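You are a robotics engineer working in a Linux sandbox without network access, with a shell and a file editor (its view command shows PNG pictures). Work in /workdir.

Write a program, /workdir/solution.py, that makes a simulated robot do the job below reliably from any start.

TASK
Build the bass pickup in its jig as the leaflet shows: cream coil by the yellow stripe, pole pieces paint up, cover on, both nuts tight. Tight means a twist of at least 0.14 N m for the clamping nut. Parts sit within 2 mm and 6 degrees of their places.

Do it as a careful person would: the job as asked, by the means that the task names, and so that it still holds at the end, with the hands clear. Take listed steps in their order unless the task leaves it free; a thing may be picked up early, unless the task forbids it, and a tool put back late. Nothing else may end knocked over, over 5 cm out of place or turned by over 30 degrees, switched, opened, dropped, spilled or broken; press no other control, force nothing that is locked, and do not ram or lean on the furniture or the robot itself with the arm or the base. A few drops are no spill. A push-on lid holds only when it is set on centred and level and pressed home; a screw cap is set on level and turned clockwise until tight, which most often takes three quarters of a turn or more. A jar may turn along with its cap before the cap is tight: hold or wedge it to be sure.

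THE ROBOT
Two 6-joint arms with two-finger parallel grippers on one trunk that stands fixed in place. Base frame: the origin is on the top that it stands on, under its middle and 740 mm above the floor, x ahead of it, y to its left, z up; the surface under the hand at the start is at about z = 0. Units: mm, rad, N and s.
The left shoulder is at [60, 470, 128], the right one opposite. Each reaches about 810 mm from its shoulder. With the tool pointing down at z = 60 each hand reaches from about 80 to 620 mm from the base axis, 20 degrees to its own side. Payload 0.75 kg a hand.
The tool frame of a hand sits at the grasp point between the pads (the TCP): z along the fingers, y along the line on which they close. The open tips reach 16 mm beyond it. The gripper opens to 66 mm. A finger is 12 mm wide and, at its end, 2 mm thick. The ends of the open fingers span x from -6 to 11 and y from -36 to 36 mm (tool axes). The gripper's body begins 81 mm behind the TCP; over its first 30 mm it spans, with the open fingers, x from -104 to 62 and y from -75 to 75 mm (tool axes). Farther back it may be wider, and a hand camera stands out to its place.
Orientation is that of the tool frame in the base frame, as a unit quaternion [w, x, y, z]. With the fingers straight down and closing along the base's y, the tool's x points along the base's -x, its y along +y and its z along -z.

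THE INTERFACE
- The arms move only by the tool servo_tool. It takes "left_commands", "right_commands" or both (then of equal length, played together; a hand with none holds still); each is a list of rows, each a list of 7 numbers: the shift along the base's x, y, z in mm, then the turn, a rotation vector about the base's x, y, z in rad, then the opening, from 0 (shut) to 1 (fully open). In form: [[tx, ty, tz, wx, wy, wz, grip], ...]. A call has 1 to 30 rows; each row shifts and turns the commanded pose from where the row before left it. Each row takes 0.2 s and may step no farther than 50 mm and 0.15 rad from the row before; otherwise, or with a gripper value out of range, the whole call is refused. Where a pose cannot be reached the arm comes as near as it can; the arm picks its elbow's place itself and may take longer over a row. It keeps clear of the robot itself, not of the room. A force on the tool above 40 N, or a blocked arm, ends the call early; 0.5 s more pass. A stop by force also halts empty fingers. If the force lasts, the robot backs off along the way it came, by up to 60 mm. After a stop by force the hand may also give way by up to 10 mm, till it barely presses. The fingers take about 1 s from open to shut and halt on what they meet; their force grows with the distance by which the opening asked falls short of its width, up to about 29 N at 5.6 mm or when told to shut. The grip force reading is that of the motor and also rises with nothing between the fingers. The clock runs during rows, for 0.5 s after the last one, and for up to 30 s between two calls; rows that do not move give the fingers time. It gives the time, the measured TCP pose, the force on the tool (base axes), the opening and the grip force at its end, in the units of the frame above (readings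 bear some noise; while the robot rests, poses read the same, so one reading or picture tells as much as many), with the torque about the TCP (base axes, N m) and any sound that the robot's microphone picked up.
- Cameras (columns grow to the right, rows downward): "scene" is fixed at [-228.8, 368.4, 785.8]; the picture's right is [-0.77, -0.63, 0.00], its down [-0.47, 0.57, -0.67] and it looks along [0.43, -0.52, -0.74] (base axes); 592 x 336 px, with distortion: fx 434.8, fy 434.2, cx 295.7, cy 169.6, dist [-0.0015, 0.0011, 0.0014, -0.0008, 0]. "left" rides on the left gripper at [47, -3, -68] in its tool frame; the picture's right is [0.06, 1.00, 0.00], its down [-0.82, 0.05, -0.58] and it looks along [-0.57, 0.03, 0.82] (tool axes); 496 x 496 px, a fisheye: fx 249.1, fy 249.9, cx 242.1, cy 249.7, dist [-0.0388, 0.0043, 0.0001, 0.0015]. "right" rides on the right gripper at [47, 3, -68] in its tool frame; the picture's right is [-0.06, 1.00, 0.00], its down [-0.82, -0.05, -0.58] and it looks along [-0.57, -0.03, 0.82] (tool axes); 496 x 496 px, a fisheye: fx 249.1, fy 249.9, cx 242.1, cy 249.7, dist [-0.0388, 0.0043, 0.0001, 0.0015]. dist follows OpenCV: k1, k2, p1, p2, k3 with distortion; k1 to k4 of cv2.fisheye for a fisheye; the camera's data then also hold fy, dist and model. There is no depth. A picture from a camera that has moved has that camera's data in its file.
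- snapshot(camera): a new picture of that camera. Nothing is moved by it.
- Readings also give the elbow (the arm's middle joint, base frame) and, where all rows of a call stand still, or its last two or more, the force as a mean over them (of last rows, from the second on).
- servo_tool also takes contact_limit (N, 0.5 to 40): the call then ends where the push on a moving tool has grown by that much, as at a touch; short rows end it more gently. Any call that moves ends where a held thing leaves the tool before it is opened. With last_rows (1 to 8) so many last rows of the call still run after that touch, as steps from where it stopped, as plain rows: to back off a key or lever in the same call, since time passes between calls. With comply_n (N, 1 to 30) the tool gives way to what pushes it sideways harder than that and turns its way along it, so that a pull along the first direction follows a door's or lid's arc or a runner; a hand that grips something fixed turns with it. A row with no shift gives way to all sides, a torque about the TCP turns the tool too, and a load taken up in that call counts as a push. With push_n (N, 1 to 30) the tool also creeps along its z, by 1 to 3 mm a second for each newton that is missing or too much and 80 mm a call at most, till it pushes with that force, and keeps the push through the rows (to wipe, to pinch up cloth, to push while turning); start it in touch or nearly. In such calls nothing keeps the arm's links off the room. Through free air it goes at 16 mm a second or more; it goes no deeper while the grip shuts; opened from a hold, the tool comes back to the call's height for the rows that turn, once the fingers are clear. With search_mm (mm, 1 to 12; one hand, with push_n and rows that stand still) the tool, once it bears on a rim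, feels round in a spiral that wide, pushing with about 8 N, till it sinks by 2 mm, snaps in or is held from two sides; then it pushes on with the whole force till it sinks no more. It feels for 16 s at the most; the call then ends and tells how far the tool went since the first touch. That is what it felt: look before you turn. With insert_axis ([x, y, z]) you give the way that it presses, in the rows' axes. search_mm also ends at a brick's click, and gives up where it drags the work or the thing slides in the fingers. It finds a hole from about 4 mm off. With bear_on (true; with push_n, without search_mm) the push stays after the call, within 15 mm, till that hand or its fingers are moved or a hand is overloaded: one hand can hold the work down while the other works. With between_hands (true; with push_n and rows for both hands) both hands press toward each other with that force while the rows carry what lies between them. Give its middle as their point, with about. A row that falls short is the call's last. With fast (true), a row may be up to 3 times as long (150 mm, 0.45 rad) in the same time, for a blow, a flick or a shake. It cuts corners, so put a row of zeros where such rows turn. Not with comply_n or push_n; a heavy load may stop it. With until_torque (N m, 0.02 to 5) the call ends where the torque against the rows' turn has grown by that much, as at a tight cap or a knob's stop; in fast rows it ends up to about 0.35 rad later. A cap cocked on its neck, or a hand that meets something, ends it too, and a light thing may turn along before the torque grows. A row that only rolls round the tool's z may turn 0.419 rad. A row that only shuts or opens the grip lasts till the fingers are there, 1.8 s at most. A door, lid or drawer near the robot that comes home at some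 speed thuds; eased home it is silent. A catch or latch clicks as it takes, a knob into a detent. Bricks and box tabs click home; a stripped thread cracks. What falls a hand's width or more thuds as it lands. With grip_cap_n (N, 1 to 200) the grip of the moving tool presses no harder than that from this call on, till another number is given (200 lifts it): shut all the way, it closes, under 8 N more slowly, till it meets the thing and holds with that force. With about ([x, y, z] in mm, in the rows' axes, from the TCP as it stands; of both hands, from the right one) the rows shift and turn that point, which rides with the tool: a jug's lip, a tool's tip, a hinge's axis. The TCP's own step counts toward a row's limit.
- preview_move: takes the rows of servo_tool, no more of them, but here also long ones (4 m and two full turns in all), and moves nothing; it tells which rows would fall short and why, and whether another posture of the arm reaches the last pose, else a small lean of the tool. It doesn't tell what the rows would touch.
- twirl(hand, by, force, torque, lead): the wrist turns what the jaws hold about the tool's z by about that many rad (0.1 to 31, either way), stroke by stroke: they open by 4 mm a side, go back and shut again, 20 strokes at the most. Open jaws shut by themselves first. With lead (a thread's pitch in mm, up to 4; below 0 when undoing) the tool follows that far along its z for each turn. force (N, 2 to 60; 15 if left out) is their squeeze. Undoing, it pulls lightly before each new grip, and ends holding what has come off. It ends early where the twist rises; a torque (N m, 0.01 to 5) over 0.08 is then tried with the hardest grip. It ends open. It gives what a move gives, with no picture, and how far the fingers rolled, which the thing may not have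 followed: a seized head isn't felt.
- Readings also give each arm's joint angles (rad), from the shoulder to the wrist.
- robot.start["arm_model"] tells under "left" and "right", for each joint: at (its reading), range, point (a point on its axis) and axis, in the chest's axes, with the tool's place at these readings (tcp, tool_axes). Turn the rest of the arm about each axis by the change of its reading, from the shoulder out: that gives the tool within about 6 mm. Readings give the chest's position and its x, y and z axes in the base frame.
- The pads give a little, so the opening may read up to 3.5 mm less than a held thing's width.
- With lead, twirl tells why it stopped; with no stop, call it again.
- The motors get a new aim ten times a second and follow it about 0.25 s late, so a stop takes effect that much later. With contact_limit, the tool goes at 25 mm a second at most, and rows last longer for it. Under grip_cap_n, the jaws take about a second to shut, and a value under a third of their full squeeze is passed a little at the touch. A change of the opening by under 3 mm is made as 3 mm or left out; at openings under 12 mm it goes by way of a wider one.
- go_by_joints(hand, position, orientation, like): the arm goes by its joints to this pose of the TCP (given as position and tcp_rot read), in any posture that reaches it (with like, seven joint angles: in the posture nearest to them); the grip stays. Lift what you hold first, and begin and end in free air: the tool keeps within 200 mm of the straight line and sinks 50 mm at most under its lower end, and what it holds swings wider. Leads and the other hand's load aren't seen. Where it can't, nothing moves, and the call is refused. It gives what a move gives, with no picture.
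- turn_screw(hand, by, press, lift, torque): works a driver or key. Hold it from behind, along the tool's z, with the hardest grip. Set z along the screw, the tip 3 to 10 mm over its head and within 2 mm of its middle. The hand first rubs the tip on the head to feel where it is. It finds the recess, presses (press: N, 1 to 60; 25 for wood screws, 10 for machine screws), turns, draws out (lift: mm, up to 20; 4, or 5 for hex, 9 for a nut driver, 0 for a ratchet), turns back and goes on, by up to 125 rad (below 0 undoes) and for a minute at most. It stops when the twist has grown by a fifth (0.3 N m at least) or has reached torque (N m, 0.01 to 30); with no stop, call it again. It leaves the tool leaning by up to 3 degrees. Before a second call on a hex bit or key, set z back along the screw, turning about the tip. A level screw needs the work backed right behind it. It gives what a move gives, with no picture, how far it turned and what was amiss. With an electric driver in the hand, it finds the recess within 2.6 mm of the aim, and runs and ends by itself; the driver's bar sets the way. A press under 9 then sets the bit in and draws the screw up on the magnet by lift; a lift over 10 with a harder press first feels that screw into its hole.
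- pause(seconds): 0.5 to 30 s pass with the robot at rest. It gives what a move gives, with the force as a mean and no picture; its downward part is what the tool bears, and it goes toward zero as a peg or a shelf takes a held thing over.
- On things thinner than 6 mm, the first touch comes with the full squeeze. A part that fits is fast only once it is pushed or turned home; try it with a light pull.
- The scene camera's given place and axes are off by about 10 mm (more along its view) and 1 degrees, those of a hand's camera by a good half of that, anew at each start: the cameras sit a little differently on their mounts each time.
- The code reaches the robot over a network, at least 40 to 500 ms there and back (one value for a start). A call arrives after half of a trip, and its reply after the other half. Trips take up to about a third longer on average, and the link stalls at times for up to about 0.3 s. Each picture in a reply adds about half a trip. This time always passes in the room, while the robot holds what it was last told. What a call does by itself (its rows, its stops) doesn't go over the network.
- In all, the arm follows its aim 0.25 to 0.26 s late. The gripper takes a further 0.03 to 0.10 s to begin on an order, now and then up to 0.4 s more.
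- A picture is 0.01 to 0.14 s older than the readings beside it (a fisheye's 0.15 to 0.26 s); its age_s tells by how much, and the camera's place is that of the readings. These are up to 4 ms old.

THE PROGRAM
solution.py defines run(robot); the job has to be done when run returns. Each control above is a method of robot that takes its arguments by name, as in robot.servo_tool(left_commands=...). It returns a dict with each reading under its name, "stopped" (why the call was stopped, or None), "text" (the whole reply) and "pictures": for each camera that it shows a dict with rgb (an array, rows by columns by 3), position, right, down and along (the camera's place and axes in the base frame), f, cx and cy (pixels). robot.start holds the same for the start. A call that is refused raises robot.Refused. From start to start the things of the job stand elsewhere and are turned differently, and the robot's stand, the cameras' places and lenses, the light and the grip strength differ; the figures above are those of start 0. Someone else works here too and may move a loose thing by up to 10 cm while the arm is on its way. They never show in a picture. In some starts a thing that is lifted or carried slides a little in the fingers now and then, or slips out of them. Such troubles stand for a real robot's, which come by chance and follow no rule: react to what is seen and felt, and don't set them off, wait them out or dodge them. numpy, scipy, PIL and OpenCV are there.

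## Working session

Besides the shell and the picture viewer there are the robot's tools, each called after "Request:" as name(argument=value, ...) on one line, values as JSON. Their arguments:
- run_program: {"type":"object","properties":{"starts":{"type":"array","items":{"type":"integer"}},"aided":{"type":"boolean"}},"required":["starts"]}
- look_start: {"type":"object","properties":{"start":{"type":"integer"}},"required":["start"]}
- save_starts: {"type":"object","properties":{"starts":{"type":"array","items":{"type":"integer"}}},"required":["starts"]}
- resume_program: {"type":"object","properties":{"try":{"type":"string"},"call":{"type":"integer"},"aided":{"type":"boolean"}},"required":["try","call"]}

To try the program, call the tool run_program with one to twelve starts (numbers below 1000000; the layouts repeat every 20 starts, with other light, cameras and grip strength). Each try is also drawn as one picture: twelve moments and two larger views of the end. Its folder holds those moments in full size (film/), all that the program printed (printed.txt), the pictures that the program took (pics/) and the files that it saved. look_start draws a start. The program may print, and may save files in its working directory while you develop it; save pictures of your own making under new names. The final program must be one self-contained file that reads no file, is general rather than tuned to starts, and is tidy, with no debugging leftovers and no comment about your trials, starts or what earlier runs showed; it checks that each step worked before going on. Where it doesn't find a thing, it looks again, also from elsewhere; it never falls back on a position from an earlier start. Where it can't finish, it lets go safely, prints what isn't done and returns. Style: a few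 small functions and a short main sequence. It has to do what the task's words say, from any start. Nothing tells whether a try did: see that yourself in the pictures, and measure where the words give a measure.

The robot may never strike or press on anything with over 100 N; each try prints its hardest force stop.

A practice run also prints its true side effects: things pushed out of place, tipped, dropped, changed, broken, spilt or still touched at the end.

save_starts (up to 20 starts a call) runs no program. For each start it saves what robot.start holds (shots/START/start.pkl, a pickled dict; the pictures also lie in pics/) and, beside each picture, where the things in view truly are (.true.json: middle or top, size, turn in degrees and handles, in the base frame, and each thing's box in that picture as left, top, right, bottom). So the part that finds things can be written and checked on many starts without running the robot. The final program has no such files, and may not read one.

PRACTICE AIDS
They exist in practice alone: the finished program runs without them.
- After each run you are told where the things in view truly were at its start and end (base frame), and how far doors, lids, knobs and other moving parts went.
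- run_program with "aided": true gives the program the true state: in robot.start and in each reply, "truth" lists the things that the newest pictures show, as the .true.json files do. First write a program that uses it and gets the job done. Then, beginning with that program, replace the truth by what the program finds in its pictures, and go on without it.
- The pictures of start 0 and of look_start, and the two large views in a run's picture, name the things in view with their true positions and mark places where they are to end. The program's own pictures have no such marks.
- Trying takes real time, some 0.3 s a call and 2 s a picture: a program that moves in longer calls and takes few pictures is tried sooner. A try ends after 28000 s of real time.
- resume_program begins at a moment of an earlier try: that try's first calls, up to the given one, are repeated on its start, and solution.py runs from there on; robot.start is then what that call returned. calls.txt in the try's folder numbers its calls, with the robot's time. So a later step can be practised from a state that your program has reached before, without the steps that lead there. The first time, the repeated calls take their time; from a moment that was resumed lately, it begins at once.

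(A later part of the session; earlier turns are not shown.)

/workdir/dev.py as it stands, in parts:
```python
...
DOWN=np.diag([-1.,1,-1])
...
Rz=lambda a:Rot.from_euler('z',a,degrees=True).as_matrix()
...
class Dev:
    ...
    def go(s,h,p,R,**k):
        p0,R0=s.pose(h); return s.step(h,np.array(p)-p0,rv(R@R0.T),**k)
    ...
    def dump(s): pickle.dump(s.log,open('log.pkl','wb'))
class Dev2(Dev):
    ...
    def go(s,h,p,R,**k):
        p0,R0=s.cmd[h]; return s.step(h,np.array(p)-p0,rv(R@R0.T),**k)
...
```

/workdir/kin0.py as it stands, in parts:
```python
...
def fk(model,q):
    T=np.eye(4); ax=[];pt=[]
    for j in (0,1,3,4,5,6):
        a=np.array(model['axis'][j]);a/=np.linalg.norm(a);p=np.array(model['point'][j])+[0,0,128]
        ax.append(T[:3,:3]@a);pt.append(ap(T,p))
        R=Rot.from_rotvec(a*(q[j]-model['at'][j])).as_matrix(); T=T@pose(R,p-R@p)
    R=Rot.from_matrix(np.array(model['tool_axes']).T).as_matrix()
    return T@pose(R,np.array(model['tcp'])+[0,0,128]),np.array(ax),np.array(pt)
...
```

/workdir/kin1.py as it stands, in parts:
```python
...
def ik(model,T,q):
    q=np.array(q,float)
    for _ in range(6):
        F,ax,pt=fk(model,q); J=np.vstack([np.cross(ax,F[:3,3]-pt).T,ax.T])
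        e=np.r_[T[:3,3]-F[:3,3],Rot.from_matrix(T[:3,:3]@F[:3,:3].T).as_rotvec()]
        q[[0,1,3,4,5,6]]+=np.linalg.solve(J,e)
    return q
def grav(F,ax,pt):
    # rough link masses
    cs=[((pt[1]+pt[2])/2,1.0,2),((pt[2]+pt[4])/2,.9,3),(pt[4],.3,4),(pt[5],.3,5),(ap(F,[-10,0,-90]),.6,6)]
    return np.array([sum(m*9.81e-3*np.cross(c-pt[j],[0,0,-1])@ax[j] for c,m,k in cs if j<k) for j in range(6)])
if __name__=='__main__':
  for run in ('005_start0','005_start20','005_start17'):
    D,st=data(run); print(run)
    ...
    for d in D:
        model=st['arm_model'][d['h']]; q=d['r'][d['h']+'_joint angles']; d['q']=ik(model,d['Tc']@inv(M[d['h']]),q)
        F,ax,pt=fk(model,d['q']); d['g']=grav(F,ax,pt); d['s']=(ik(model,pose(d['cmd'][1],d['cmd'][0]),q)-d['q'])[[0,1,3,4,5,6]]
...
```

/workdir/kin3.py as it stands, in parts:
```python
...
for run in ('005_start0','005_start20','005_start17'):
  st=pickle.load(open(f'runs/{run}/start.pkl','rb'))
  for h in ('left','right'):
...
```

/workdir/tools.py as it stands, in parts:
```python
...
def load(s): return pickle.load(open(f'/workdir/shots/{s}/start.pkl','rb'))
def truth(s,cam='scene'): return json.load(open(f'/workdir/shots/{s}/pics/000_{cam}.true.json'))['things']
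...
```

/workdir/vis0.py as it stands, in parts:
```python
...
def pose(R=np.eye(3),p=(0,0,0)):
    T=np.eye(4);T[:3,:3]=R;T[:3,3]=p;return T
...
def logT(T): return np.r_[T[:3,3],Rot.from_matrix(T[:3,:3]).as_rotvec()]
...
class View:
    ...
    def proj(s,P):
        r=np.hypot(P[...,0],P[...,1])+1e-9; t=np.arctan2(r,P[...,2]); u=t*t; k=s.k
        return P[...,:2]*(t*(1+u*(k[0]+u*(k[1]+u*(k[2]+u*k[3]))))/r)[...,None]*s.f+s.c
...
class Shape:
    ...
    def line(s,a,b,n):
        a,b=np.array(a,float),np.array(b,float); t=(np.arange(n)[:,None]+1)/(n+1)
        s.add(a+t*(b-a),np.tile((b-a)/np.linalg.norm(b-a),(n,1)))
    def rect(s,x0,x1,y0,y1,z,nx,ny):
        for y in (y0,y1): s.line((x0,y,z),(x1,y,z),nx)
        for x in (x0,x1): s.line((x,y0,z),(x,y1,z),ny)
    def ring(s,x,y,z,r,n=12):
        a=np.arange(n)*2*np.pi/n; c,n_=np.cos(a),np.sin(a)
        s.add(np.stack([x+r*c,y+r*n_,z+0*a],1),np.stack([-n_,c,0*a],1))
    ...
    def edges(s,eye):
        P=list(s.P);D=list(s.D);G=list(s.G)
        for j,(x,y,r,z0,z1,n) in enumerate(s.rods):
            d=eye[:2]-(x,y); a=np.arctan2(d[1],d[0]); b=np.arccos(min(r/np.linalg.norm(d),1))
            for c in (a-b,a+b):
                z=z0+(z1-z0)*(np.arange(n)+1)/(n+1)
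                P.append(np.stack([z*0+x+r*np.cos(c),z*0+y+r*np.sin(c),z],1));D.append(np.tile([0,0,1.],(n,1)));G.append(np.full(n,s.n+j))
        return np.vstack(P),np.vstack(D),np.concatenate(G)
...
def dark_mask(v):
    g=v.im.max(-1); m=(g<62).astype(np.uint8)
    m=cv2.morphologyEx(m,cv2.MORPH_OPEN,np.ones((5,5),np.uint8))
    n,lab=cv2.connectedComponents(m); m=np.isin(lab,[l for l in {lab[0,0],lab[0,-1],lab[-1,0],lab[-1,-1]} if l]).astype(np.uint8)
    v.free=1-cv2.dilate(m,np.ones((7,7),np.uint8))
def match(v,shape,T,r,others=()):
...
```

View /workdir/tmp/a.png

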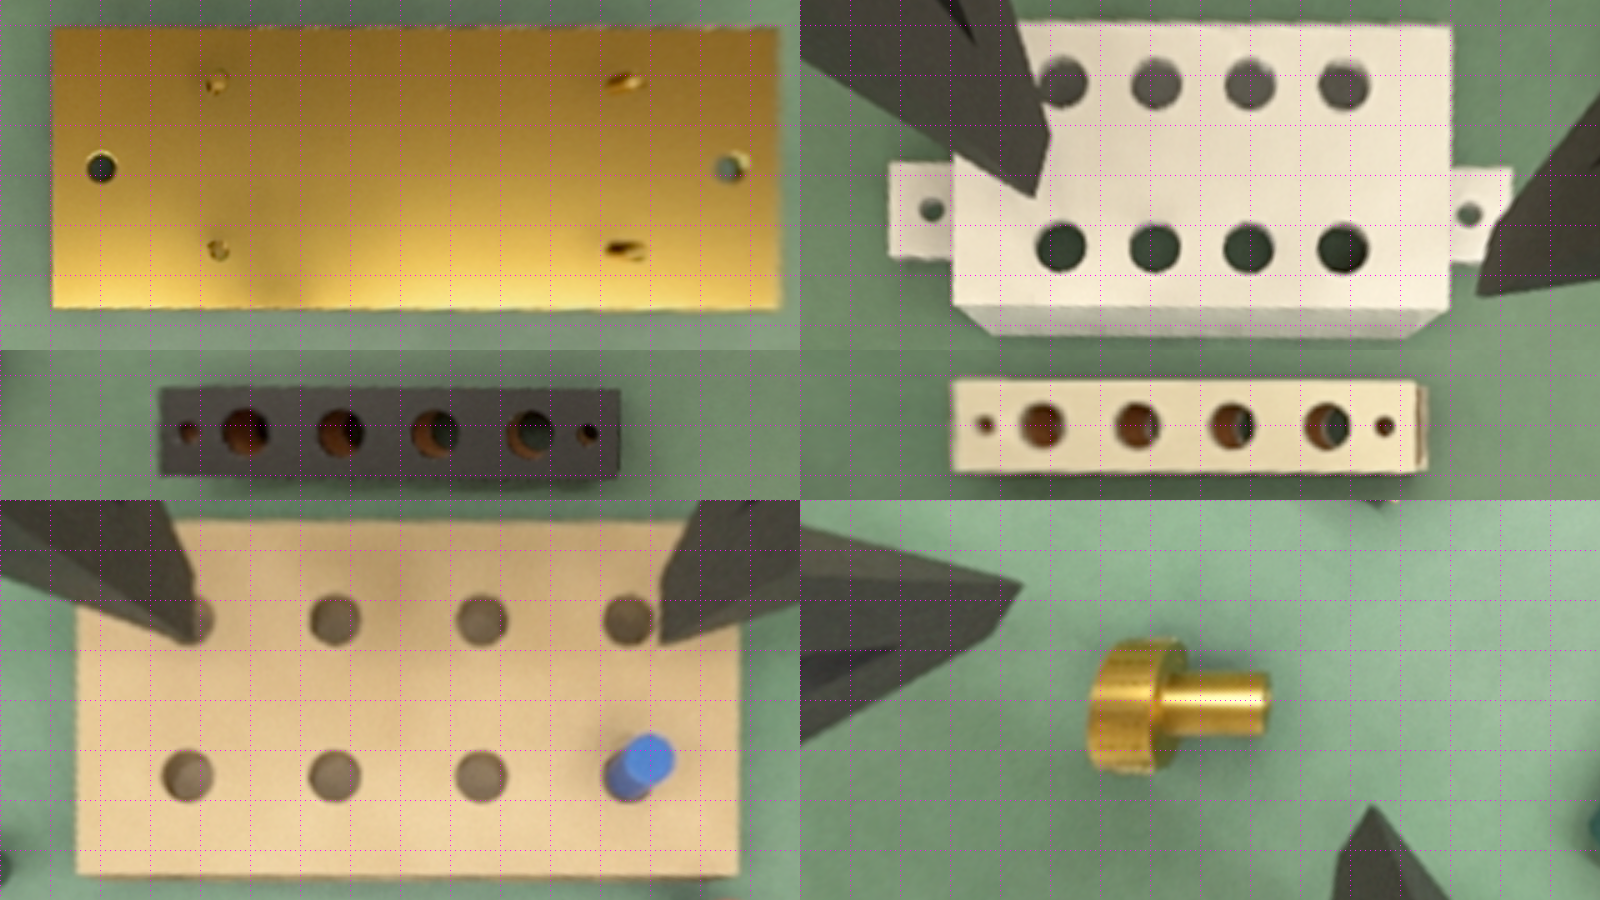

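```bash
cd /workdir; export OMP_NUM_THREADS=1; cat > glob_ba.py <<'E'
from kin1 import *
import sys
S0=dict(bx=49,by=93.6,hb=15,kx=18.8,ky=77.5,hk=27.5,s0=-47,s1=-36.8,sl=40,sz=16.7,sx=39.9,sy=84.8,sr=3.4,sh=17,
 px=28.5,py=73,pt=2,phy=63,phr=3.1,pix=16.5,piy=40,pir=1.5,pih=8,
 cx=9,cy=46,ch=12,c1=9.5,c2=28.5,cr=5,c3=40,c3r=2.2,dr=5,d3r=2.2,
 vx=28.5,vy=50,vh=20,vhx=16.5,v1=9.5,v2=28.5,vr=5.3,ex=11,ey=73,eh=2,ehy=63,er=2.8,
 rx=36,ry=67,rh=12,rr=5.3, lr=4.75,lh=20, nr=11,nh=18,ns=6,nt=30,
 Ax=7.8,Ay=.2,Az=16,Bx=-2,By=.2,Bz=16,Cx=-27.8,Cy=7.25,Dx=7.8,Dy=1.6,Ex=18.9,Ey=24.4)
def shapes(p):
    p=type('P',(),p); o={}; pm=(-1,1)
    s=o['jig']=Shape()
    s.rect(-p.bx,p.bx,-p.by,p.by,p.hb,20,36); s.box(-p.bx,p.bx,-p.by,p.by,0,p.hb)
    s.rect(-p.kx,p.kx,-p.ky,p.ky,p.hk,10,36); s.box(-p.kx,p.kx,-p.ky,p.ky,0,p.hk)
    s.rect(p.s0,p.s1,-p.sl,p.sl,p.sz,4,24)
    for a in pm:
        for b in pm: s.ring(a*p.sx,b*p.sy,p.sh,p.sr)
    s=o['plate']=Shape(); s.rect(-p.px,p.px,-p.py,p.py,p.pt,16,36); s.box(-p.px,p.px,-p.py,p.py,0,p.pt)
    for a in pm:
        s.ring(0,a*p.phy,p.pt,p.phr,16)
        for b in pm: s.ring(a*p.pix,b*p.piy,p.pih,p.pir,8); s.rod(a*p.pix,b*p.piy,p.pir,p.pt,p.pih,2)
    for n,r,r3 in (('cream',p.cr,p.c3r),('black',p.dr,p.d3r)):
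        s=o[n]=Shape(); s.rect(-p.cx,p.cx,-p.cy,p.cy,p.ch,6,30); s.box(-p.cx,p.cx,-p.cy,p.cy,0,p.ch)
        for a in pm: s.ring(0,a*p.c1,p.ch,r,16); s.ring(0,a*p.c2,p.ch,r,16); s.ring(0,a*p.c3,p.ch,r3,8)
    s=o['cover']=Shape(); s.rect(-p.vx,p.vx,-p.vy,p.vy,p.vh,16,30); s.box(-p.vx,p.vx,-p.vy,p.vy,0,p.vh)
    for a in pm:
        for b in pm: s.ring(b*p.vhx,a*p.v1,p.vh,p.vr,16); s.ring(b*p.vhx,a*p.v2,p.vh,p.vr,16); s.line((b*p.ex,a*p.vy,p.eh),(b*p.ex,a*p.ey,p.eh),8); s.line((b*p.vx,a*p.vy,0),(b*p.vx,a*p.vy,p.vh),5)
        s.line((-p.ex,a*p.ey,p.eh),(p.ex,a*p.ey,p.eh),8); s.ring(0,a*p.ehy,p.eh,p.er,12)
    s=o['rack']=Shape(); s.rect(-p.rx,p.rx,-p.ry,p.ry,p.rh,16,30); s.box(-p.rx,p.rx,-p.ry,p.ry,0,p.rh)
    for a in pm:
        for y in (-45,-15,15,45): s.ring(16*a,y,p.rh,p.rr,12)
    s=o['pole']=Shape(); s.ring(0,0,p.lh,p.lr,20); s.rod(0,0,p.lr,0,p.lh,8); s.cyl(0,0,p.lr,0,p.lh)
    s=o['nut']=Shape(); s.ring(0,0,p.nt,p.nr,32); s.ring(0,0,p.nh,p.nr,32); s.ring(0,0,0,p.ns,20); s.rod(0,0,p.nr,p.nh,p.nt,6); s.rod(0,0,p.ns,0,p.nh,8); s.cyl(0,0,p.nr,p.nh,p.nt); s.cyl(0,0,p.ns,0,p.nh)
    for sg in pm:
        s=o['f%d'%sg]=Shape(); m=np.array([1,sg,1]); A=m*[p.Ax,p.Ay,p.Az];B=m*[p.Bx,p.By,p.Bz];C=m*[p.Cx,p.Cy,-52];D=m*[p.Dx,p.Dy,16];E=m*[p.Ex,p.Ey,-36.7]
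        s.line(A,B,8); s.line(B,B+(C-B)*.9,24); s.line(D,D+(E-D)*.9,24)
    return o
keys=list(S0); names={'pickup baseplate':'plate','pickup coil':'cream','pickup cover':'cover','pole piece':'pole','clamping nut':'nut'}
X={};SIG={}
def var(k,x,s): X[k]=np.array(x,float); SIG[k]=(np.array(x,float),np.array(s,float)+0*X[k])
var('S',list(S0.values()),[2 if k not in('Az','px','py','cy','cx','vx','ey') else .3 for k in keys]); var('sag',[0,0,0,0],.3); var('intr',[0,0,0,0],1.5)
OBS=[]
def place(o):
    k,n,z,lying=o; x=X[k]; T=yaw(x[2],(x[0],x[1],z))
    return T@pose(Rot.from_euler('y',90,degrees=True).as_matrix())@pose(p=(0,0,-15)) if lying else T
def world_cam(ob):
    c=X[ob['cal']]; q=ob['q'].copy(); q[[0,1,3,4,5,6]]+=np.radians(c[:6]+np.r_[0,X['sag'],0]*ob['g']+X[ob['id']])
    m=exp(np.r_[c[6:9],np.radians(c[9:12])])@ob['M']; v=ob['v']; i=X['intr']; v.f=ob['K'][0]+i[0]; v.c=ob['K'][1]+i[1:3]; v.k=ob['K'][2]+[i[3]*.003,0,0,0]
    return fk(ob['model'],q)[0]@m,m
def cam_obj(ob,o):
    C,m=world_cam(ob)
    return inv(m)@pose(p=(0,o[2]*ob['w']/2,0)) if o[0] is None else inv(C)@place(o)
CAL={'005_start0':([-1.1,-.36,.32,2.83,-.53,1.22,-1.37,-3.53,11.66,.34,-.83,-.13],[.27,-.29,.32,-.31,-.96,.3,4.07,2.16,-7.14,-.89,-1.07,.04]),
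 '005_start20':([-1.02,-.53,.55,2.91,-.86,1.34,2.39,3.6,-6.4,-.04,-.11,-.14],[.39,-.37,.35,-.36,-.83,.7,9.19,-.14,-7.87,-.21,-.57,.08]),
 '005_start17':([-.34,.29,-.17,-.83,.77,-.33,-6.13,1.31,-2.11,-.49,-.34,.04],[.42,-.93,.94,2.16,-3.22,-1.12,4.26,-2.57,2.43,-.19,-.13,-.12])}
for run in CAL:
    st=pickle.load(open(f'runs/{run}/start.pkl','rb')); L=log(run); objs=[]
    var(run+'jig',[264.5,-51.5 if run!='005_start17' else -48.5,0],[5,5,.02]); objs.append((run+'jig','jig',0,0)); var(run+'rack',[238,-285,0],[.3,.3,.02]); objs.append((run+'rack','rack',0,0))
    for i,t in enumerate(truth(int(run[9:])%20)):
        if t['name'] not in names or t['centre'][:2]==[318,106]: continue
        n=names[t['name']]; n='black' if n=='cream' and t['centre'][0] in(317,173) else n
        var(run+str(i),[*t['centre'][:2],t['yaw']+90*(n!='nut')],.3); objs.append((run+str(i),n,11 if n=='nut' else t['foot_top_z'][0],n=='nut'))
    for j,h in enumerate(('left','right')):
        var(run+h,CAL[run][j],[2]*6+[6]*3+[.7]*3); SIG[run+h][0][:]=0; E=[e for e in L if e['h']==h]; model=st['arm_model'][h]
        M=exp(np.mean([logT(inv(tcp(e))@View(e['pic']).T) for e in E],0))
        for i,e in enumerate(E):
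            v=View(e['pic']); dark_mask(v); q=ik(model,v.T@inv(M),e['r'][h+'_joint angles']); var(f'{run}{h}v{i}',np.zeros(6),.03)
            if e['tag']=='finger': v.free[:]=1; oo=[(None,'f%d'%s,s,0) for s in(-1,1)] if e['r'][h+'_gripper_width']>5 else []
            else: oo=objs
            OBS.append(dict(v=v,K=(v.f.copy(),v.c.copy(),v.k.copy()),q=q,g=grav(*fk(model,q))-[0,10,4.7,0,0,0],M=M,model=model,cal=run+h,id=f'{run}{h}v{i}',objs=oo,w=e['r'][h+'_gripper_width'],tag=e['tag']))
off={};n=0
for k in X: off[k]=n; n+=len(X[k])
for it,r in enumerate((8,7,6,5,4,3,3,2,2,2,2)):
    p=dict(zip(keys,X['S'])); SH=shapes(p); SD=[shapes({**p,k:p[k]+1e-2}) for k in keys]
    sg=np.concatenate([SIG[k][1] for k in X]); H=np.diag(1/sg**2); g=np.concatenate([X[k]-SIG[k][0] for k in X])/sg**2; R={}
    for ob in OBS:
        v=ob['v']
        for o in ob['objs']:
            T=cam_obj(ob,o)
            if np.linalg.norm(T[:3,3])>(230 if o[1]=='jig' else 200) or T[2,3]<20: continue
            sh=SH[o[1]]; T1=T
            if it<4: T1=fit(v,sh,T,(r,4,2),sig=(3,3,3,.02,.02,.02))[0]
            m=match(v,sh,T1,r if it>=4 else 2,[(SH[b[1]],cam_obj(ob,b)) for b in ob['objs'] if b is not o and b[1] in('pole','cover')])
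            if m is None: continue
            f=lambda T,P:((v.proj(ap(T,P))-m['uv'])*m['n']).sum(1); e=f(T,m['P']); J=[];I=[]; eye=inv(T)[:3,3]
            for k in (ob['cal'],ob['id'],'sag','intr')+((o[0],) if o[0] else ()):
                for j in range(len(X[k])): X[k][j]+=1e-3; J.append((f(cam_obj(ob,o),m['P'])-e)/1e-3); X[k][j]-=1e-3; I.append(off[k]+j)
            cam_obj(ob,o)
            for j,s in enumerate(SD):
                P=s[o[1]].edges(eye)[0][m['idx']]
                if np.abs(P-m['P']).max()>1e-9: J.append((f(T,P)-e)/1e-2); I.append(j)
            J=np.array(J).T; w=m['w']/(1+(e/(.5 if it>3 else (6,3,2,1)[it]))**2); H[np.ix_(I,I)]+=J.T@(J*w[:,None]); g[I]+=J.T@(w*e); R.setdefault(o[1],[]).extend(e[m['w']>.8])
    d=-np.linalg.solve(H,g)
    for k in X: X[k]+=d[off[k]:off[k]+len(X[k])]
    print(it,{k:round(float(np.median(np.abs(e))),2) for k,e in R.items()},flush=True)
print({k:round(float(x),2) for k,x in zip(keys,X['S'])}); np.set_printoptions(precision=3); print('sag',X['sag'],'intr',X['intr']); np.set_printoptions(precision=2)
for run in CAL:
    for k in ('left','right','jig','rack'): print(run+k,X[run+k])
    print([np.round(X[k]-SIG[k][0],1).tolist() for k in X if k.startswith(run) and k[len(run):].isdigit()])
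print('view noise',np.std([X[o['id']] for o in OBS],0))
pickle.dump(X,open('tmp/glob.pkl','wb'))
E
time python3 glob_ba.py
```

```text
0 {'f-1': 0.97, 'f1': 0.86, 'jig': 0.97, 'plate': 2.37, 'nut': 1.88, 'black': 2.88, 'cover': 2.64, 'cream': 2.05, 'rack': 2.15, 'pole': 2.72}
1 {'f-1': 0.13, 'f1': 0.12, 'jig': 0.2, 'plate': 0.31, 'black': 0.32, 'cover': 0.2, 'cream': 0.2, 'nut': 1.46, 'rack': 0.25, 'pole': 0.39}
2 {'f-1': 0.14, 'f1': 0.11, 'jig': 0.19, 'plate': 0.26, 'black': 0.19, 'cover': 0.19, 'cream': 0.18, 'nut': 1.4, 'rack': 0.2, 'pole': 0.29}
3 {'f-1': 0.14, 'f1': 0.12, 'jig': 0.19, 'plate': 0.25, 'black': 0.18, 'cover': 0.19, 'cream': 0.18, 'nut': 1.27, 'rack': 0.2, 'pole': 0.27}
4 {'f-1': 0.14, 'f1': 0.11, 'jig': 0.19, 'plate': 0.27, 'black': 0.18, 'cover': 0.18, 'cream': 0.17, 'nut': 1.61, 'rack': 0.19, 'pole': 0.28}
5 {'f-1': 0.14, 'f1': 0.1, 'jig': 0.19, 'plate': 0.26, 'black': 0.18, 'cover': 0.18, 'cream': 0.17, 'nut': 1.42, 'rack': 0.21, 'pole': 0.29}
6 {'f-1': 0.14, 'f1': 0.1, 'jig': 0.2, 'plate': 0.25, 'black': 0.18, 'cover': 0.17, 'cream': 0.17, 'nut': 1.42, 'rack': 0.22, 'pole': 0.29}
7 {'f-1': 0.14, 'f1': 0.1, 'jig': 0.19, 'plate': 0.24, 'black': 0.17, 'cover': 0.17, 'cream': 0.17, 'nut': 1.04, 'rack': 0.22, 'pole': 0.29}
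8 {'f-1': 0.14, 'f1': 0.1, 'jig': 0.19, 'plate': 0.24, 'black': 0.18, 'cover': 0.17, 'cream': 0.17, 'nut': 1.04, 'rack': 0.22, 'pole': 0.29}
9 {'f-1': 0.14, 'f1': 0.1, 'jig': 0.19, 'plate': 0.24, 'black': 0.17, 'cover': 0.18, 'cream': 0.17, 'nut': 1.02, 'rack': 0.21, 'pole': 0.3}
10 {'f-1': 0.14, 'f1': 0.1, 'jig': 0.19, 'plate': 0.23, 'black': 0.18, 'cover': 0.17, 'cream': 0.17, 'nut': 0.98, 'rack': 0.21, 'pole': 0.3}
{'bx': 48.84, 'by': 93.56, 'hb': 16.01, 'kx': 18.76, 'ky': 77.46, 'hk': 28.5, 's0': -46.98, 's1': -36.71, 'sl': 39.95, 'sz': 17.92, 'sx': 39.94, 'sy': 84.74, 'sr': 3.35, 'sh': 18.36, 'px': 28.31, 'py': 72.97, 'pt': 2.73, 'phy': 63.03, 'phr': 2.77, 'pix': 16.46, 'piy': 40.45, 'pir': 1.39, 'pih': 9.31, 'cx': 9.11, 'cy': 45.96, 'ch': 12.56, 'c1': 9.48, 'c2': 28.47, 'cr': 4.56, 'c3': 39.98, 'c3r': 1.86, 'dr': 4.75, 'd3r': 1.98, 'vx': 28.58, 'vy': 50.11, 'vh': 19.61, 'vhx': 16.51, 'v1': 9.5, 'v2': 28.52, 'vr': 5.09, 'ex': 11.11, 'ey': 73.21, 'eh': 2.6, 'ehy': 63.17, 'er': 2.76, 'rx': 35.95, 'ry': 67.4, 'rh': 12.75, 'rr': 5.34, 'lr': 4.54, 'lh': 20.63, 'nr': 9.94, 'nh': 14.71, 'ns': 5.44, 'nt': 28.91, 'Ax': 7.76, 'Ay': 0.02, 'Az': 16.04, 'Bx': -1.43, 'By': -0.09, 'Bz': 15.85, 'Cx': -25.9, 'Cy': 6.82, 'Dx': 8.49, 'Dy': 1.4, 'Ex': 18.98, 'Ey': 24.87}
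sag [ 0.043 -0.074  0.119 -0.001] intr [ 0.937  0.508  1.15  -0.438]
005_start0left [-1.09 -0.52  0.68  2.96 -0.46  1.62 -0.69 -3.25  9.72  0.37 -1.08  0.14]
005_start0right [ 0.55 -0.31  0.29 -0.3  -1.08  0.93  4.14  2.44 -8.09 -0.87 -1.09 -0.51]
005_start0jig [263.24 -50.3    0.04]
005_start0rack [ 238.64 -285.12   -0.  ]
[[-0.4, -0.6, 0.1], [0.2, -0.1, 0.0], [0.5, -0.9, -0.0], [1.3, -0.4, 0.0], [0.5, -0.2, 0.0], [0.6, 0.0, -0.0], [-0.1, -0.3, -0.2], [0.4, -0.5, 0.0], [0.4, 0.1, 0.0], [0.2, -0.1, 0.0], [1.0, -0.4, -0.0], [-0.1, 0.1, -0.3], [-0.3, 0.1, 0.0], [0.5, 0.5, 0.0]]
005_start20left [-1.13 -0.53  0.67  2.98 -0.51  1.53  3.02  4.04 -8.75  0.14 -0.45  0.  ]
005_start20right [ 0.58 -0.3   0.28 -0.36 -1.08  1.    9.48  0.34 -8.56 -0.03 -0.73 -0.2 ]
005_start20jig [263.21 -50.26   0.04]
005_start20rack [ 238.63 -285.17   -0.  ]
[[-0.4, -0.6, 0.2], [0.1, -0.1, -0.0], [0.5, -1.0, -0.0], [1.3, -0.4, 0.0], [0.4, -0.2, 0.0], [0.6, 0.0, -0.0], [-0.1, -0.2, -0.2], [0.4, -0.5, 0.0], [0.4, -0.0, -0.0], [0.3, -0.1, 0.0], [1.0, -0.4, -0.0], [-0.2, 0.2, -0.3], [-0.1, 0.2, 0.0], [-0.1, 0.5, -0.0]]
005_start17left [-0.16  0.43 -0.33 -0.74  1.   -0.36 -5.65  1.47 -4.04 -0.56 -0.54 -0.42]
005_start17right [ 0.67 -1.17  1.33  2.18 -3.39 -2.2   4.67 -2.29  0.49 -0.18 -0.26  0.86]
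005_start17jig [263.02 -48.66   0.14]
005_start17rack [ 239.29 -284.02    0.01]
[[-0.8, 0.8, 0.2], [0.8, 0.1, -0.0], [0.0, -0.5, 0.0], [-0.2, 0.9, 0.0], [1.7, 1.2, -0.0], [0.0, 0.0, 0.0], [2.0, -1.1, 0.0], [1.0, 0.9, -0.0], [0.9, -0.8, -0.0], [0.1, -0.0, -0.0], [-0.4, 1.9, -0.1], [-0.2, -0.4, -0.2], [-0.8, -0.3, -0.0]]
view noise [0.03 0.02 0.03 0.02 0.02 0.01]
real	1m32.079s
user	1m30.939s
sys	0m1.139s
```

```bash
cd /workdir; cat > solution.py <<'E'
import sys; sys.path.insert(0,'/workdir')
from dev import *
from kin1 import fk, ik, grav
from vis0 import pose
J6=[0,1,3,4,5,6]
def run(robot):
    D=Dev2(robot); rng=np.random.default_rng(1); out=[]
    for h,p,R in (('right',[263,-50,80],Rz(90)@DOWN),('right',[150,-250,60],DOWN),('left',[263,-50,90],Rz(-90)@DOWN)):
        model=robot.start['arm_model'][h]
        if h=='left': D.go('right',[250,-300,200],DOWN)
        D.go(h,p,R,wait=5)
        q0=ik(model,pose(D.cmd[h][1],D.cmd[h][0]),D.r[h+'_joint angles']); qc=q0.copy()
        for k in range(110):
            if k%3==0:
                qc=q0.copy(); qc[J6]+=np.radians(rng.uniform(-1,1,6)*[.8,1.3,1.8,2,2,2])
            T=fk(model,qc)[0]; D.go(h,T[:3,3],T[:3,:3],v=50,wait=0 if k%3<2 else 4)
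            pp,RR=D.pose(h); q=ik(model,pose(RR,pp),D.r[h+'_joint angles']); F,ax,pt=fk(model,q)
            tau=np.cross(ax,F[:3,3]-pt)@D.r[h+'_ft_force']/1000+ax@D.r[h+'_ft_torque']
            out.append((h,p[0],D.r['time'],qc[J6],q[J6],tau,grav(F,ax,pt)))
    pickle.dump(out,open('id.pkl','wb'))
E
```

```text
(no output)
```

Request:
run_program(starts=[0,7])

```text
start 0: the program ran to its end; ended at 384 s after 334 calls; force stops 0; side effects: none; picture: runs/006_start0/film.png
truly, at the start (base frame, mm): pickup baseplate middle [233.0, 185.0, 18.0], turned -90.0 degrees; pickup coil middle [416.0, 22.0, 6.0], turned 140.0 degrees; pole piece middle [73.0, -230.0, 10.0], turned -43.0 degrees; pole piece middle [144.0, -315.0, 10.0], turned 14.0 degrees; pole piece middle [153.0, -176.0, 10.0], turned 116.0 degrees; pole piece middle [191.0, -347.0, 10.0], turned -127.0 degrees; pickup coil middle [317.0, 140.0, 6.0], turned 90.0 degrees; pole piece middle [173.0, -229.0, 10.0], turned 5.0 degrees; pole piece middle [222.0, -330.0, 14.0], turned -90.0 degrees; pole piece middle [205.0, -193.0, 10.0], turned 113.0 degrees; pole piece middle [114.0, -221.0, 10.0], turned 143.0 degrees; pickup cover middle [426.0, 152.0, 10.0], turned -117.0 degrees; clamping nut middle [379.0, -98.0, 11.0], turned -174.0 degrees; clamping nut middle [330.0, -231.0, 11.0], turned 122.0 degrees; leaflet middle [602.0, -106.0, 133.0], turned -90.0 degrees
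truly, at the end (base frame, mm): pickup baseplate middle [233.0, 185.0, 18.0], turned -90.0 degrees; pickup coil middle [416.0, 22.0, 6.0], turned 140.0 degrees; pole piece middle [73.0, -230.0, 10.0], turned -43.0 degrees; pole piece middle [144.0, -315.0, 10.0], turned 14.0 degrees; pole piece middle [153.0, -176.0, 10.0], turned 116.0 degrees; pole piece middle [191.0, -347.0, 10.0], turned -127.0 degrees; pickup coil middle [317.0, 140.0, 6.0], turned 90.0 degrees; pole piece middle [173.0, -229.0, 10.0], turned 5.0 degrees; pole piece middle [222.0, -330.0, 14.0], turned -90.0 degrees; pole piece middle [205.0, -193.0, 10.0], turned 113.0 degrees; pole piece middle [114.0, -221.0, 10.0], turned 143.0 degrees; pickup cover middle [426.0, 152.0, 10.0], turned -117.0 degrees; clamping nut middle [379.0, -98.0, 11.0], turned -174.0 degrees; clamping nut middle [330.0, -231.0, 11.0], turned 122.0 degrees; leaflet middle [602.0, -106.0, 133.0], turned -90.0 degrees

start 7: the program ran to its end; ended at 441 s after 334 calls; force stops 0; side effects: none; picture: runs/006_start7/film.png
truly, at the start (base frame, mm): pickup baseplate middle [283.0, 235.0, 18.0], turned -90.0 degrees; pickup coil middle [381.0, 165.0, 6.0], turned 162.0 degrees; pole piece middle [362.0, -178.0, 10.0], turned -61.0 degrees; pole piece middle [272.0, -250.0, 14.0], turned -90.0 degrees; pole piece middle [304.0, -220.0, 14.0], turned -90.0 degrees; pole piece middle [365.0, -352.0, 10.0], turned -14.0 degrees; pickup coil middle [436.0, 353.0, 6.0], turned 170.0 degrees; pole piece middle [342.0, -125.0, 10.0], turned -4.0 degrees; pole piece middle [272.0, -280.0, 14.0], turned -90.0 degrees; pole piece middle [304.0, -190.0, 14.0], turned -90.0 degrees; pole piece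 middle [304.0, -250.0, 14.0], turned -90.0 degrees; pickup cover middle [487.0, 208.0, 10.0], turned -94.0 degrees; clamping nut middle [395.0, -126.0, 11.0], turned 42.0 degrees; clamping nut middle [462.0, -223.0, 11.0], turned -155.0 degrees; leaflet middle [649.0, -71.0, 133.0], turned -87.0 degrees
truly, at the end (base frame, mm): pickup baseplate middle [283.0, 235.0, 18.0], turned -90.0 degrees; pickup coil middle [381.0, 165.0, 6.0], turned 162.0 degrees; pole piece middle [362.0, -178.0, 10.0], turned -61.0 degrees; pole piece middle [272.0, -250.0, 14.0], turned -90.0 degrees; pole piece middle [304.0, -220.0, 14.0], turned -90.0 degrees; pole piece middle [365.0, -352.0, 10.0], turned -14.0 degrees; pickup coil middle [436.0, 353.0, 6.0], turned 170.0 degrees; pole piece middle [342.0, -125.0, 10.0], turned -4.0 degrees; pole piece middle [272.0, -280.0, 14.0], turned -90.0 degrees; pole piece middle [304.0, -190.0, 14.0], turned -90.0 degrees; pole piece middle [304.0, -250.0, 14.0], turned -90.0 degrees; pickup cover middle [487.0, 208.0, 10.0], turned -94.0 degrees; clamping nut middle [395.0, -126.0, 11.0], turned 42.0 degrees; clamping nut middle [462.0, -223.0, 11.0], turned -155.0 degrees; leaflet middle [649.0, -71.0, 133.0], turned -87.0 degrees
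```

```bash
cd /workdir; python3 -c "import matplotlib" ; cat > idplot.py <<'E'
import pickle,numpy as np,cv2
np.set_printoptions(precision=2,suppress=True,linewidth=200)
rows=[]
for run in ('006_start0','006_start7'):
    O=pickle.load(open(f'runs/{run}/id.pkl','rb'))
    for b in range(3):
        o=O[b*110:b*110+110]; qc,q,tau,g=[np.array([x[k] for x in o]) for k in (3,4,5,6)]; s=np.degrees(qc-q); q=np.degrees(q); qc=np.degrees(qc)
        print(run,o[0][:2],'g',g.mean(0)[1:3],'kp',np.array([np.polyfit(np.radians(s[:,j]),tau[:,j],1) for j in range(6)]).T.round(1).tolist(),'res deg',np.array([np.std(s[:,j]-np.polyval(np.polyfit(tau[:,j],s[:,j],1),tau[:,j])) for j in range(6)]))
        if b==1 and run[-1]=='7' or b==2 and run[-1]=='7': continue
        ims=[]
        for j in range(6):
            im=np.full((300,300,3),255,np.uint8)
            for t in (-2,-1,0,1,2): im[:,150+t*50]=200; im[150+t*50]=200
            for k in range(3,108,3):
                x=qc[k,j]-q[k-1,j]
                for d,c in ((0,(255,0,0)),(2,(0,0,255))): cv2.circle(im,(int(150+50*x),int(150-50*(q[k+d,j]-q[k-1,j]))),2,c,-1)
            im[0]=0;im[:,0]=0; ims.append(im)
        rows.append(np.hstack(ims))
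cv2.imwrite('tmp/a.png',np.vstack(rows))
E
python3 idplot.py
```

```text
006_start0 ('right', 263) g [9.32 4.62] kp [[-60.5, -39.2, -351.1, -13.7, -141.3, -1.9], [0.5, -0.3, -1.1, -0.3, -1.4, 0.0]] res deg [0.12 0.67 0.17 0.17 0.24 0.2 ]
006_start0 ('right', 150) g [3.71 4.02] kp [[-37.8, -34.9, -295.9, -6.4, -39.5, -3.9], [-0.1, 0.8, -2.5, 0.1, -0.6, -0.0]] res deg [0.15 0.5  0.15 0.19 0.26 0.25]
006_start0 ('left', 263) g [11.52  4.88] kp [[-69.8, 6.5, -198.3, -1.7, 32.7, -3.8], [0.6, 0.1, 0.4, -0.0, 0.3, 0.0]] res deg [0.13 0.77 0.39 0.19 0.36 0.18]
006_start7 ('right', 263) g [9.3  4.63] kp [[-57.1, -35.9, -143.4, -8.8, -78.9, -2.8], [0.5, 0.0, -0.1, -0.2, -1.5, 0.0]] res deg [0.16 0.68 0.37 0.18 0.3  0.23]
006_start7 ('right', 150) g [3.67 4.06] kp [[-25.2, -31.4, -276.4, -14.9, -34.6, -1.3], [-0.0, 1.1, -1.5, 0.1, -1.0, 0.0]] res deg [0.22 0.49 0.18 0.21 0.25 0.33]
006_start7 ('left', 263) g [11.53  4.88] kp [[-27.1, -14.1, -124.9, -20.4, -40.4, -4.2], [0.3, 0.4, 1.5, -0.5, -0.3, 0.0]] res deg [0.13 0.74 0.49 0.18 0.37 0.22]Traceback (most recent call last):
  File "<string>", line 1, in <module>
    import matplotlib
ModuleNotFoundError: No module named 'matplotlib'
```

View /workdir/tmp/a.png

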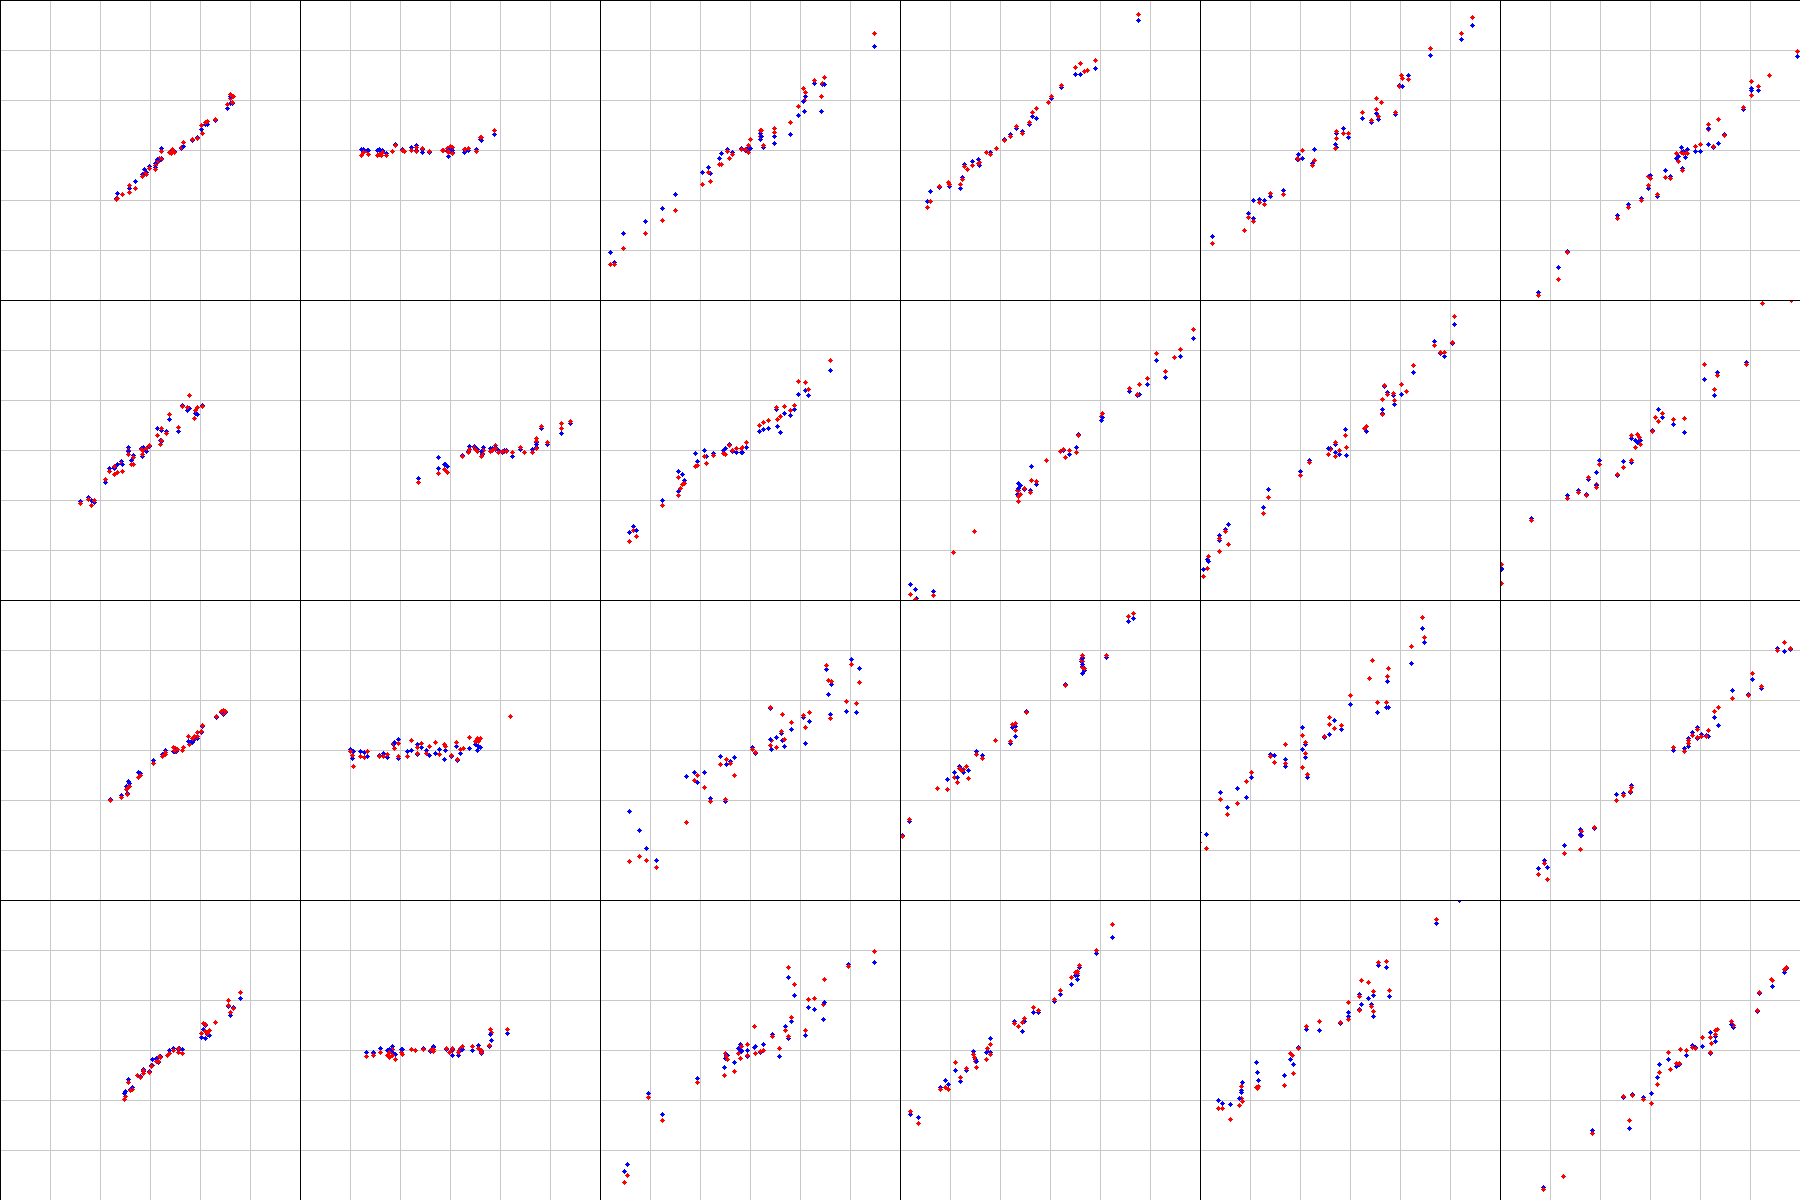

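```bash
cd /workdir; python3 -c "
import pickle,numpy as np
np.set_printoptions(precision=2,suppress=True,linewidth=200)
O=pickle.load(open('runs/006_start0/id.pkl','rb'))[220:]
qc,q,tau=[np.array([x[k] for x in O]) for k in (3,4,5)]
for k in range(2,110,3): print(k,'s',np.degrees(qc[k]-q[k]),'moved',np.degrees(q[k]-q[k-3]),'late',np.degrees(q[k]-q[k-2])[1:3],'tau',tau[k][:3])
"
```

```text
2 s [ 0.66  0.27 -0.1  -1.09 -0.7   0.21] moved [ 0.02 -1.01 -1.16  2.89  0.05 -1.97] late [ 0.06 -0.12] tau [0.44 1.11 3.2 ]
5 s [ 0.32  0.55 -0.55 -1.33 -0.9   0.64] moved [-0.55  0.66 -0.5  -0.4  -1.98  0.13] late [-0.02  0.15] tau [0.81 1.94 4.25]
8 s [ 0.68  0.41 -0.51 -1.57 -0.23  0.57] moved [ 0.26  0.16 -0.6  -2.14  0.96  0.2 ] late [ 0.09 -0.15] tau [-0.61  1.03  2.45]
11 s [ 0.38  0.33  0.24 -1.18 -0.73  0.52] moved [-0.13  0.17  0.2   1.81  1.47  1.53] late [0.06 0.19] tau [ 0.53 -0.6   0.55]
14 s [ 0.57 -0.45  0.83 -1.22 -1.45  0.72] moved [ 0.49  0.16  1.36 -1.73 -0.63 -0.04] late [ 0.23 -0.28] tau [-0.4  -2.13 -2.71]
17 s [ 0.66  0.13  0.44 -1.36 -1.16  0.35] moved [ 0.2  -0.1   0.75 -0.55 -1.29 -1.01] late [0.02 0.17] tau [-0.23 -2.01 -1.63]
20 s [ 0.61 -1.26  0.49 -1.35 -1.25  0.62] moved [ 0.06  0.13 -2.35 -0.32 -0.26  1.03] late [ 0.02 -0.13] tau [ 0.07 -0.74 -1.92]
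23 s [ 0.23 -1.6  -0.06 -0.94 -0.6   0.75] moved [-1.01 -0.33  0.72  1.64 -0.36  0.28] late [-0.3   0.52] tau [ 0.34 -1.93 -4.86]
26 s [ 0.53 -0.7   0.98 -1.   -1.22  0.24] moved [-0.    0.14  0.64  1.64  2.66 -2.48] late [ 0.09 -0.06] tau [ 0.08 -1.32 -2.19]
29 s [ 0.67 -0.47  0.2  -1.32 -1.27  0.55] moved [ 0.79  0.06 -0.5  -3.3  -2.77  2.15] late [ 0.17 -0.36] tau [ 0.29 -0.01  0.16]
32 s [ 0.33 -1.28 -0.13 -1.1  -0.78  0.17] moved [-0.79 -0.13 -0.27  2.67  0.28 -2.27] late [-0.03 -0.04] tau [ 0.29 -0.7  -2.27]
35 s [ 0.68 -1.16 -0.16 -1.41 -0.39  0.89] moved [ 0.11 -0.09  1.7  -1.4   0.95  1.08] late [0.07 0.09] tau [-0.04 -1.2  -3.77]
38 s [ 0.74 -0.22  0.18 -1.27 -1.39  0.96] moved [ 0.77  0.12 -1.45  0.52  0.11  1.26] late [ 0.32 -0.92] tau [-0.03  2.85  4.27]
41 s [ 0.44 -0.89  0.27 -1.38 -0.82  0.37] moved [-0.9  -0.13  0.37 -0.09 -0.06 -0.9 ] late [0.03 0.04] tau [-0.04 -1.58 -3.28]
44 s [ 0.66 -0.13 -0.27 -1.23 -0.74  0.45] moved [ 0.22 -0.08 -0.2   0.53  0.44 -1.55] late [-0.09  0.1 ] tau [0.28 1.68 2.99]
47 s [ 0.49  0.32  0.31 -0.98 -1.21  0.62] moved [ 0.03  0.22  1.72  1.3  -2.27  2.61] late [ 0.22 -0.09] tau [-0.2  -2.11 -1.71]
50 s [ 0.74  0.2  -0.31 -1.47 -0.75  0.44] moved [ 0.72  0.01 -0.29 -0.77  2.24 -0.83] late [ 0.08 -0.17] tau [-0.11  1.72  2.7 ]
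53 s [ 0.54 -0.71  0.15 -1.51 -1.09  0.78] moved [-0.04 -0.13 -2.21 -2.29  1.09  0.39] late [-0.1  -0.25] tau [0.28 2.4  3.23]
56 s [ 0.31 -0.03  0.33 -1.12 -1.18  0.33] moved [-0.75  0.15  0.08  1.78 -2.11 -1.72] late [ 0.08 -0.12] tau [0.32 0.65 1.82]
59 s [ 0.4  -1.95  0.5  -1.25 -1.17  0.79] moved [-0.09 -0.04 -0.98 -2.14 -1.07  2.02] late [-0.05  0.05] tau [ 0.14 -0.26 -3.18]
62 s [ 0.6  -1.66  1.2  -1.2  -1.34  0.36] moved [ 0.34 -0.14  0.92  1.85  1.8  -2.08] late [-0.11  0.18] tau [-0.02  0.47 -1.37]
65 s [ 0.43  0.23  0.49 -1.19 -1.05  0.41] moved [ 0.04  0.04  0.21 -0.17  1.44  0.05] late [0.01 0.14] tau [-0.13 -0.03  1.22]
68 s [ 0.62 -0.97  0.96 -1.36 -1.6   0.7 ] moved [ 0.28  0.19  0.98 -0.41 -1.    0.25] late [0.19 0.2 ] tau [-0.35 -2.14 -3.22]
71 s [ 0.6   0.34 -0.45 -0.77 -0.34  0.56] moved [ 0.24 -0.19  0.85  1.89 -0.5   1.99] late [0.02 0.02] tau [ 0.01 -0.81 -0.75]
74 s [ 0.66 -1.21  0.28 -1.36 -1.01  0.55] moved [-0.01 -0.13  0.55 -1.77 -0.27 -2.59] late [-0.06  0.13] tau [-0.63 -0.83 -3.35]
77 s [ 0.53 -1.17  0.23 -1.26 -1.46  0.52] moved [ 0.02  0.13 -1.03 -0.79 -0.13  0.84] late [-0.07 -0.05] tau [-0.31  2.51  2.97]
80 s [ 0.31 -1.84  0.48 -1.07 -1.52  0.39] moved [-0.72 -0.12  0.04  2.73 -0.45 -0.76] late [ 0.06 -0.21] tau [ 0.22  0.01 -1.51]
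83 s [ 0.5  -1.57  0.04 -1.36 -0.65  0.6 ] moved [-0.02 -0.15  0.01 -2.03  0.48  2.77] late [-0.09 -0.04] tau [ 0.08  0.43 -0.85]
86 s [ 0.65  0.38  0.39 -1.23 -1.04  0.43] moved [ 0.68  0.23  0.68  0.75  0.14 -3.31] late [0.19 0.04] tau [ 0.04 -0.64  0.66]
89 s [ 0.38 -0.7   0.14 -1.21 -1.19  0.86] moved [-0.94  0.05 -0.04 -0.65 -1.84  0.27] late [-0.06  0.03] tau [ 0.05  0.13 -0.04]
92 s [ 0.67 -1.61 -0.08 -1.42 -0.84  0.94] moved [ 0.76 -0.03 -2.14 -0.38  2.07  2.42] late [ 0.09 -0.53] tau [-0.08  2.67  1.56]
95 s [ 0.31 -0.39  0.65 -0.96 -1.25  0.55] moved [-0.51 -0.08  0.46  0.17  0.29  0.3 ] late [-0.06  0.33] tau [-0.31 -1.52 -2.28]
98 s [ 0.37 -0.6  -0.16 -1.07 -0.92  0.52] moved [-0.06 -0.06 -0.75  0.38  0.51  0.77] late [ 0.03 -0.29] tau [0.24 0.87 0.77]
101 s [ 0.52 -1.16  0.19 -1.07 -0.95  0.26] moved [ 0.26  0.04  1.38 -0.56 -2.67 -1.63] late [-0.11  0.28] tau [ 0.11 -1.38 -3.08]
104 s [ 0.66  0.13  0.26 -1.28 -1.06  0.59] moved [ 0.38  0.26  1.37  0.2   0.65 -1.98] late [0.22 0.06] tau [-0.41  0.83  2.18]
107 s [ 0.35 -0.15 -0.18 -1.24 -0.86  0.53] moved [-0.27  0.06 -2.24  1.89  1.64  0.41] late [ 0.07 -1.  ] tau [1.02 2.37 4.08]
```

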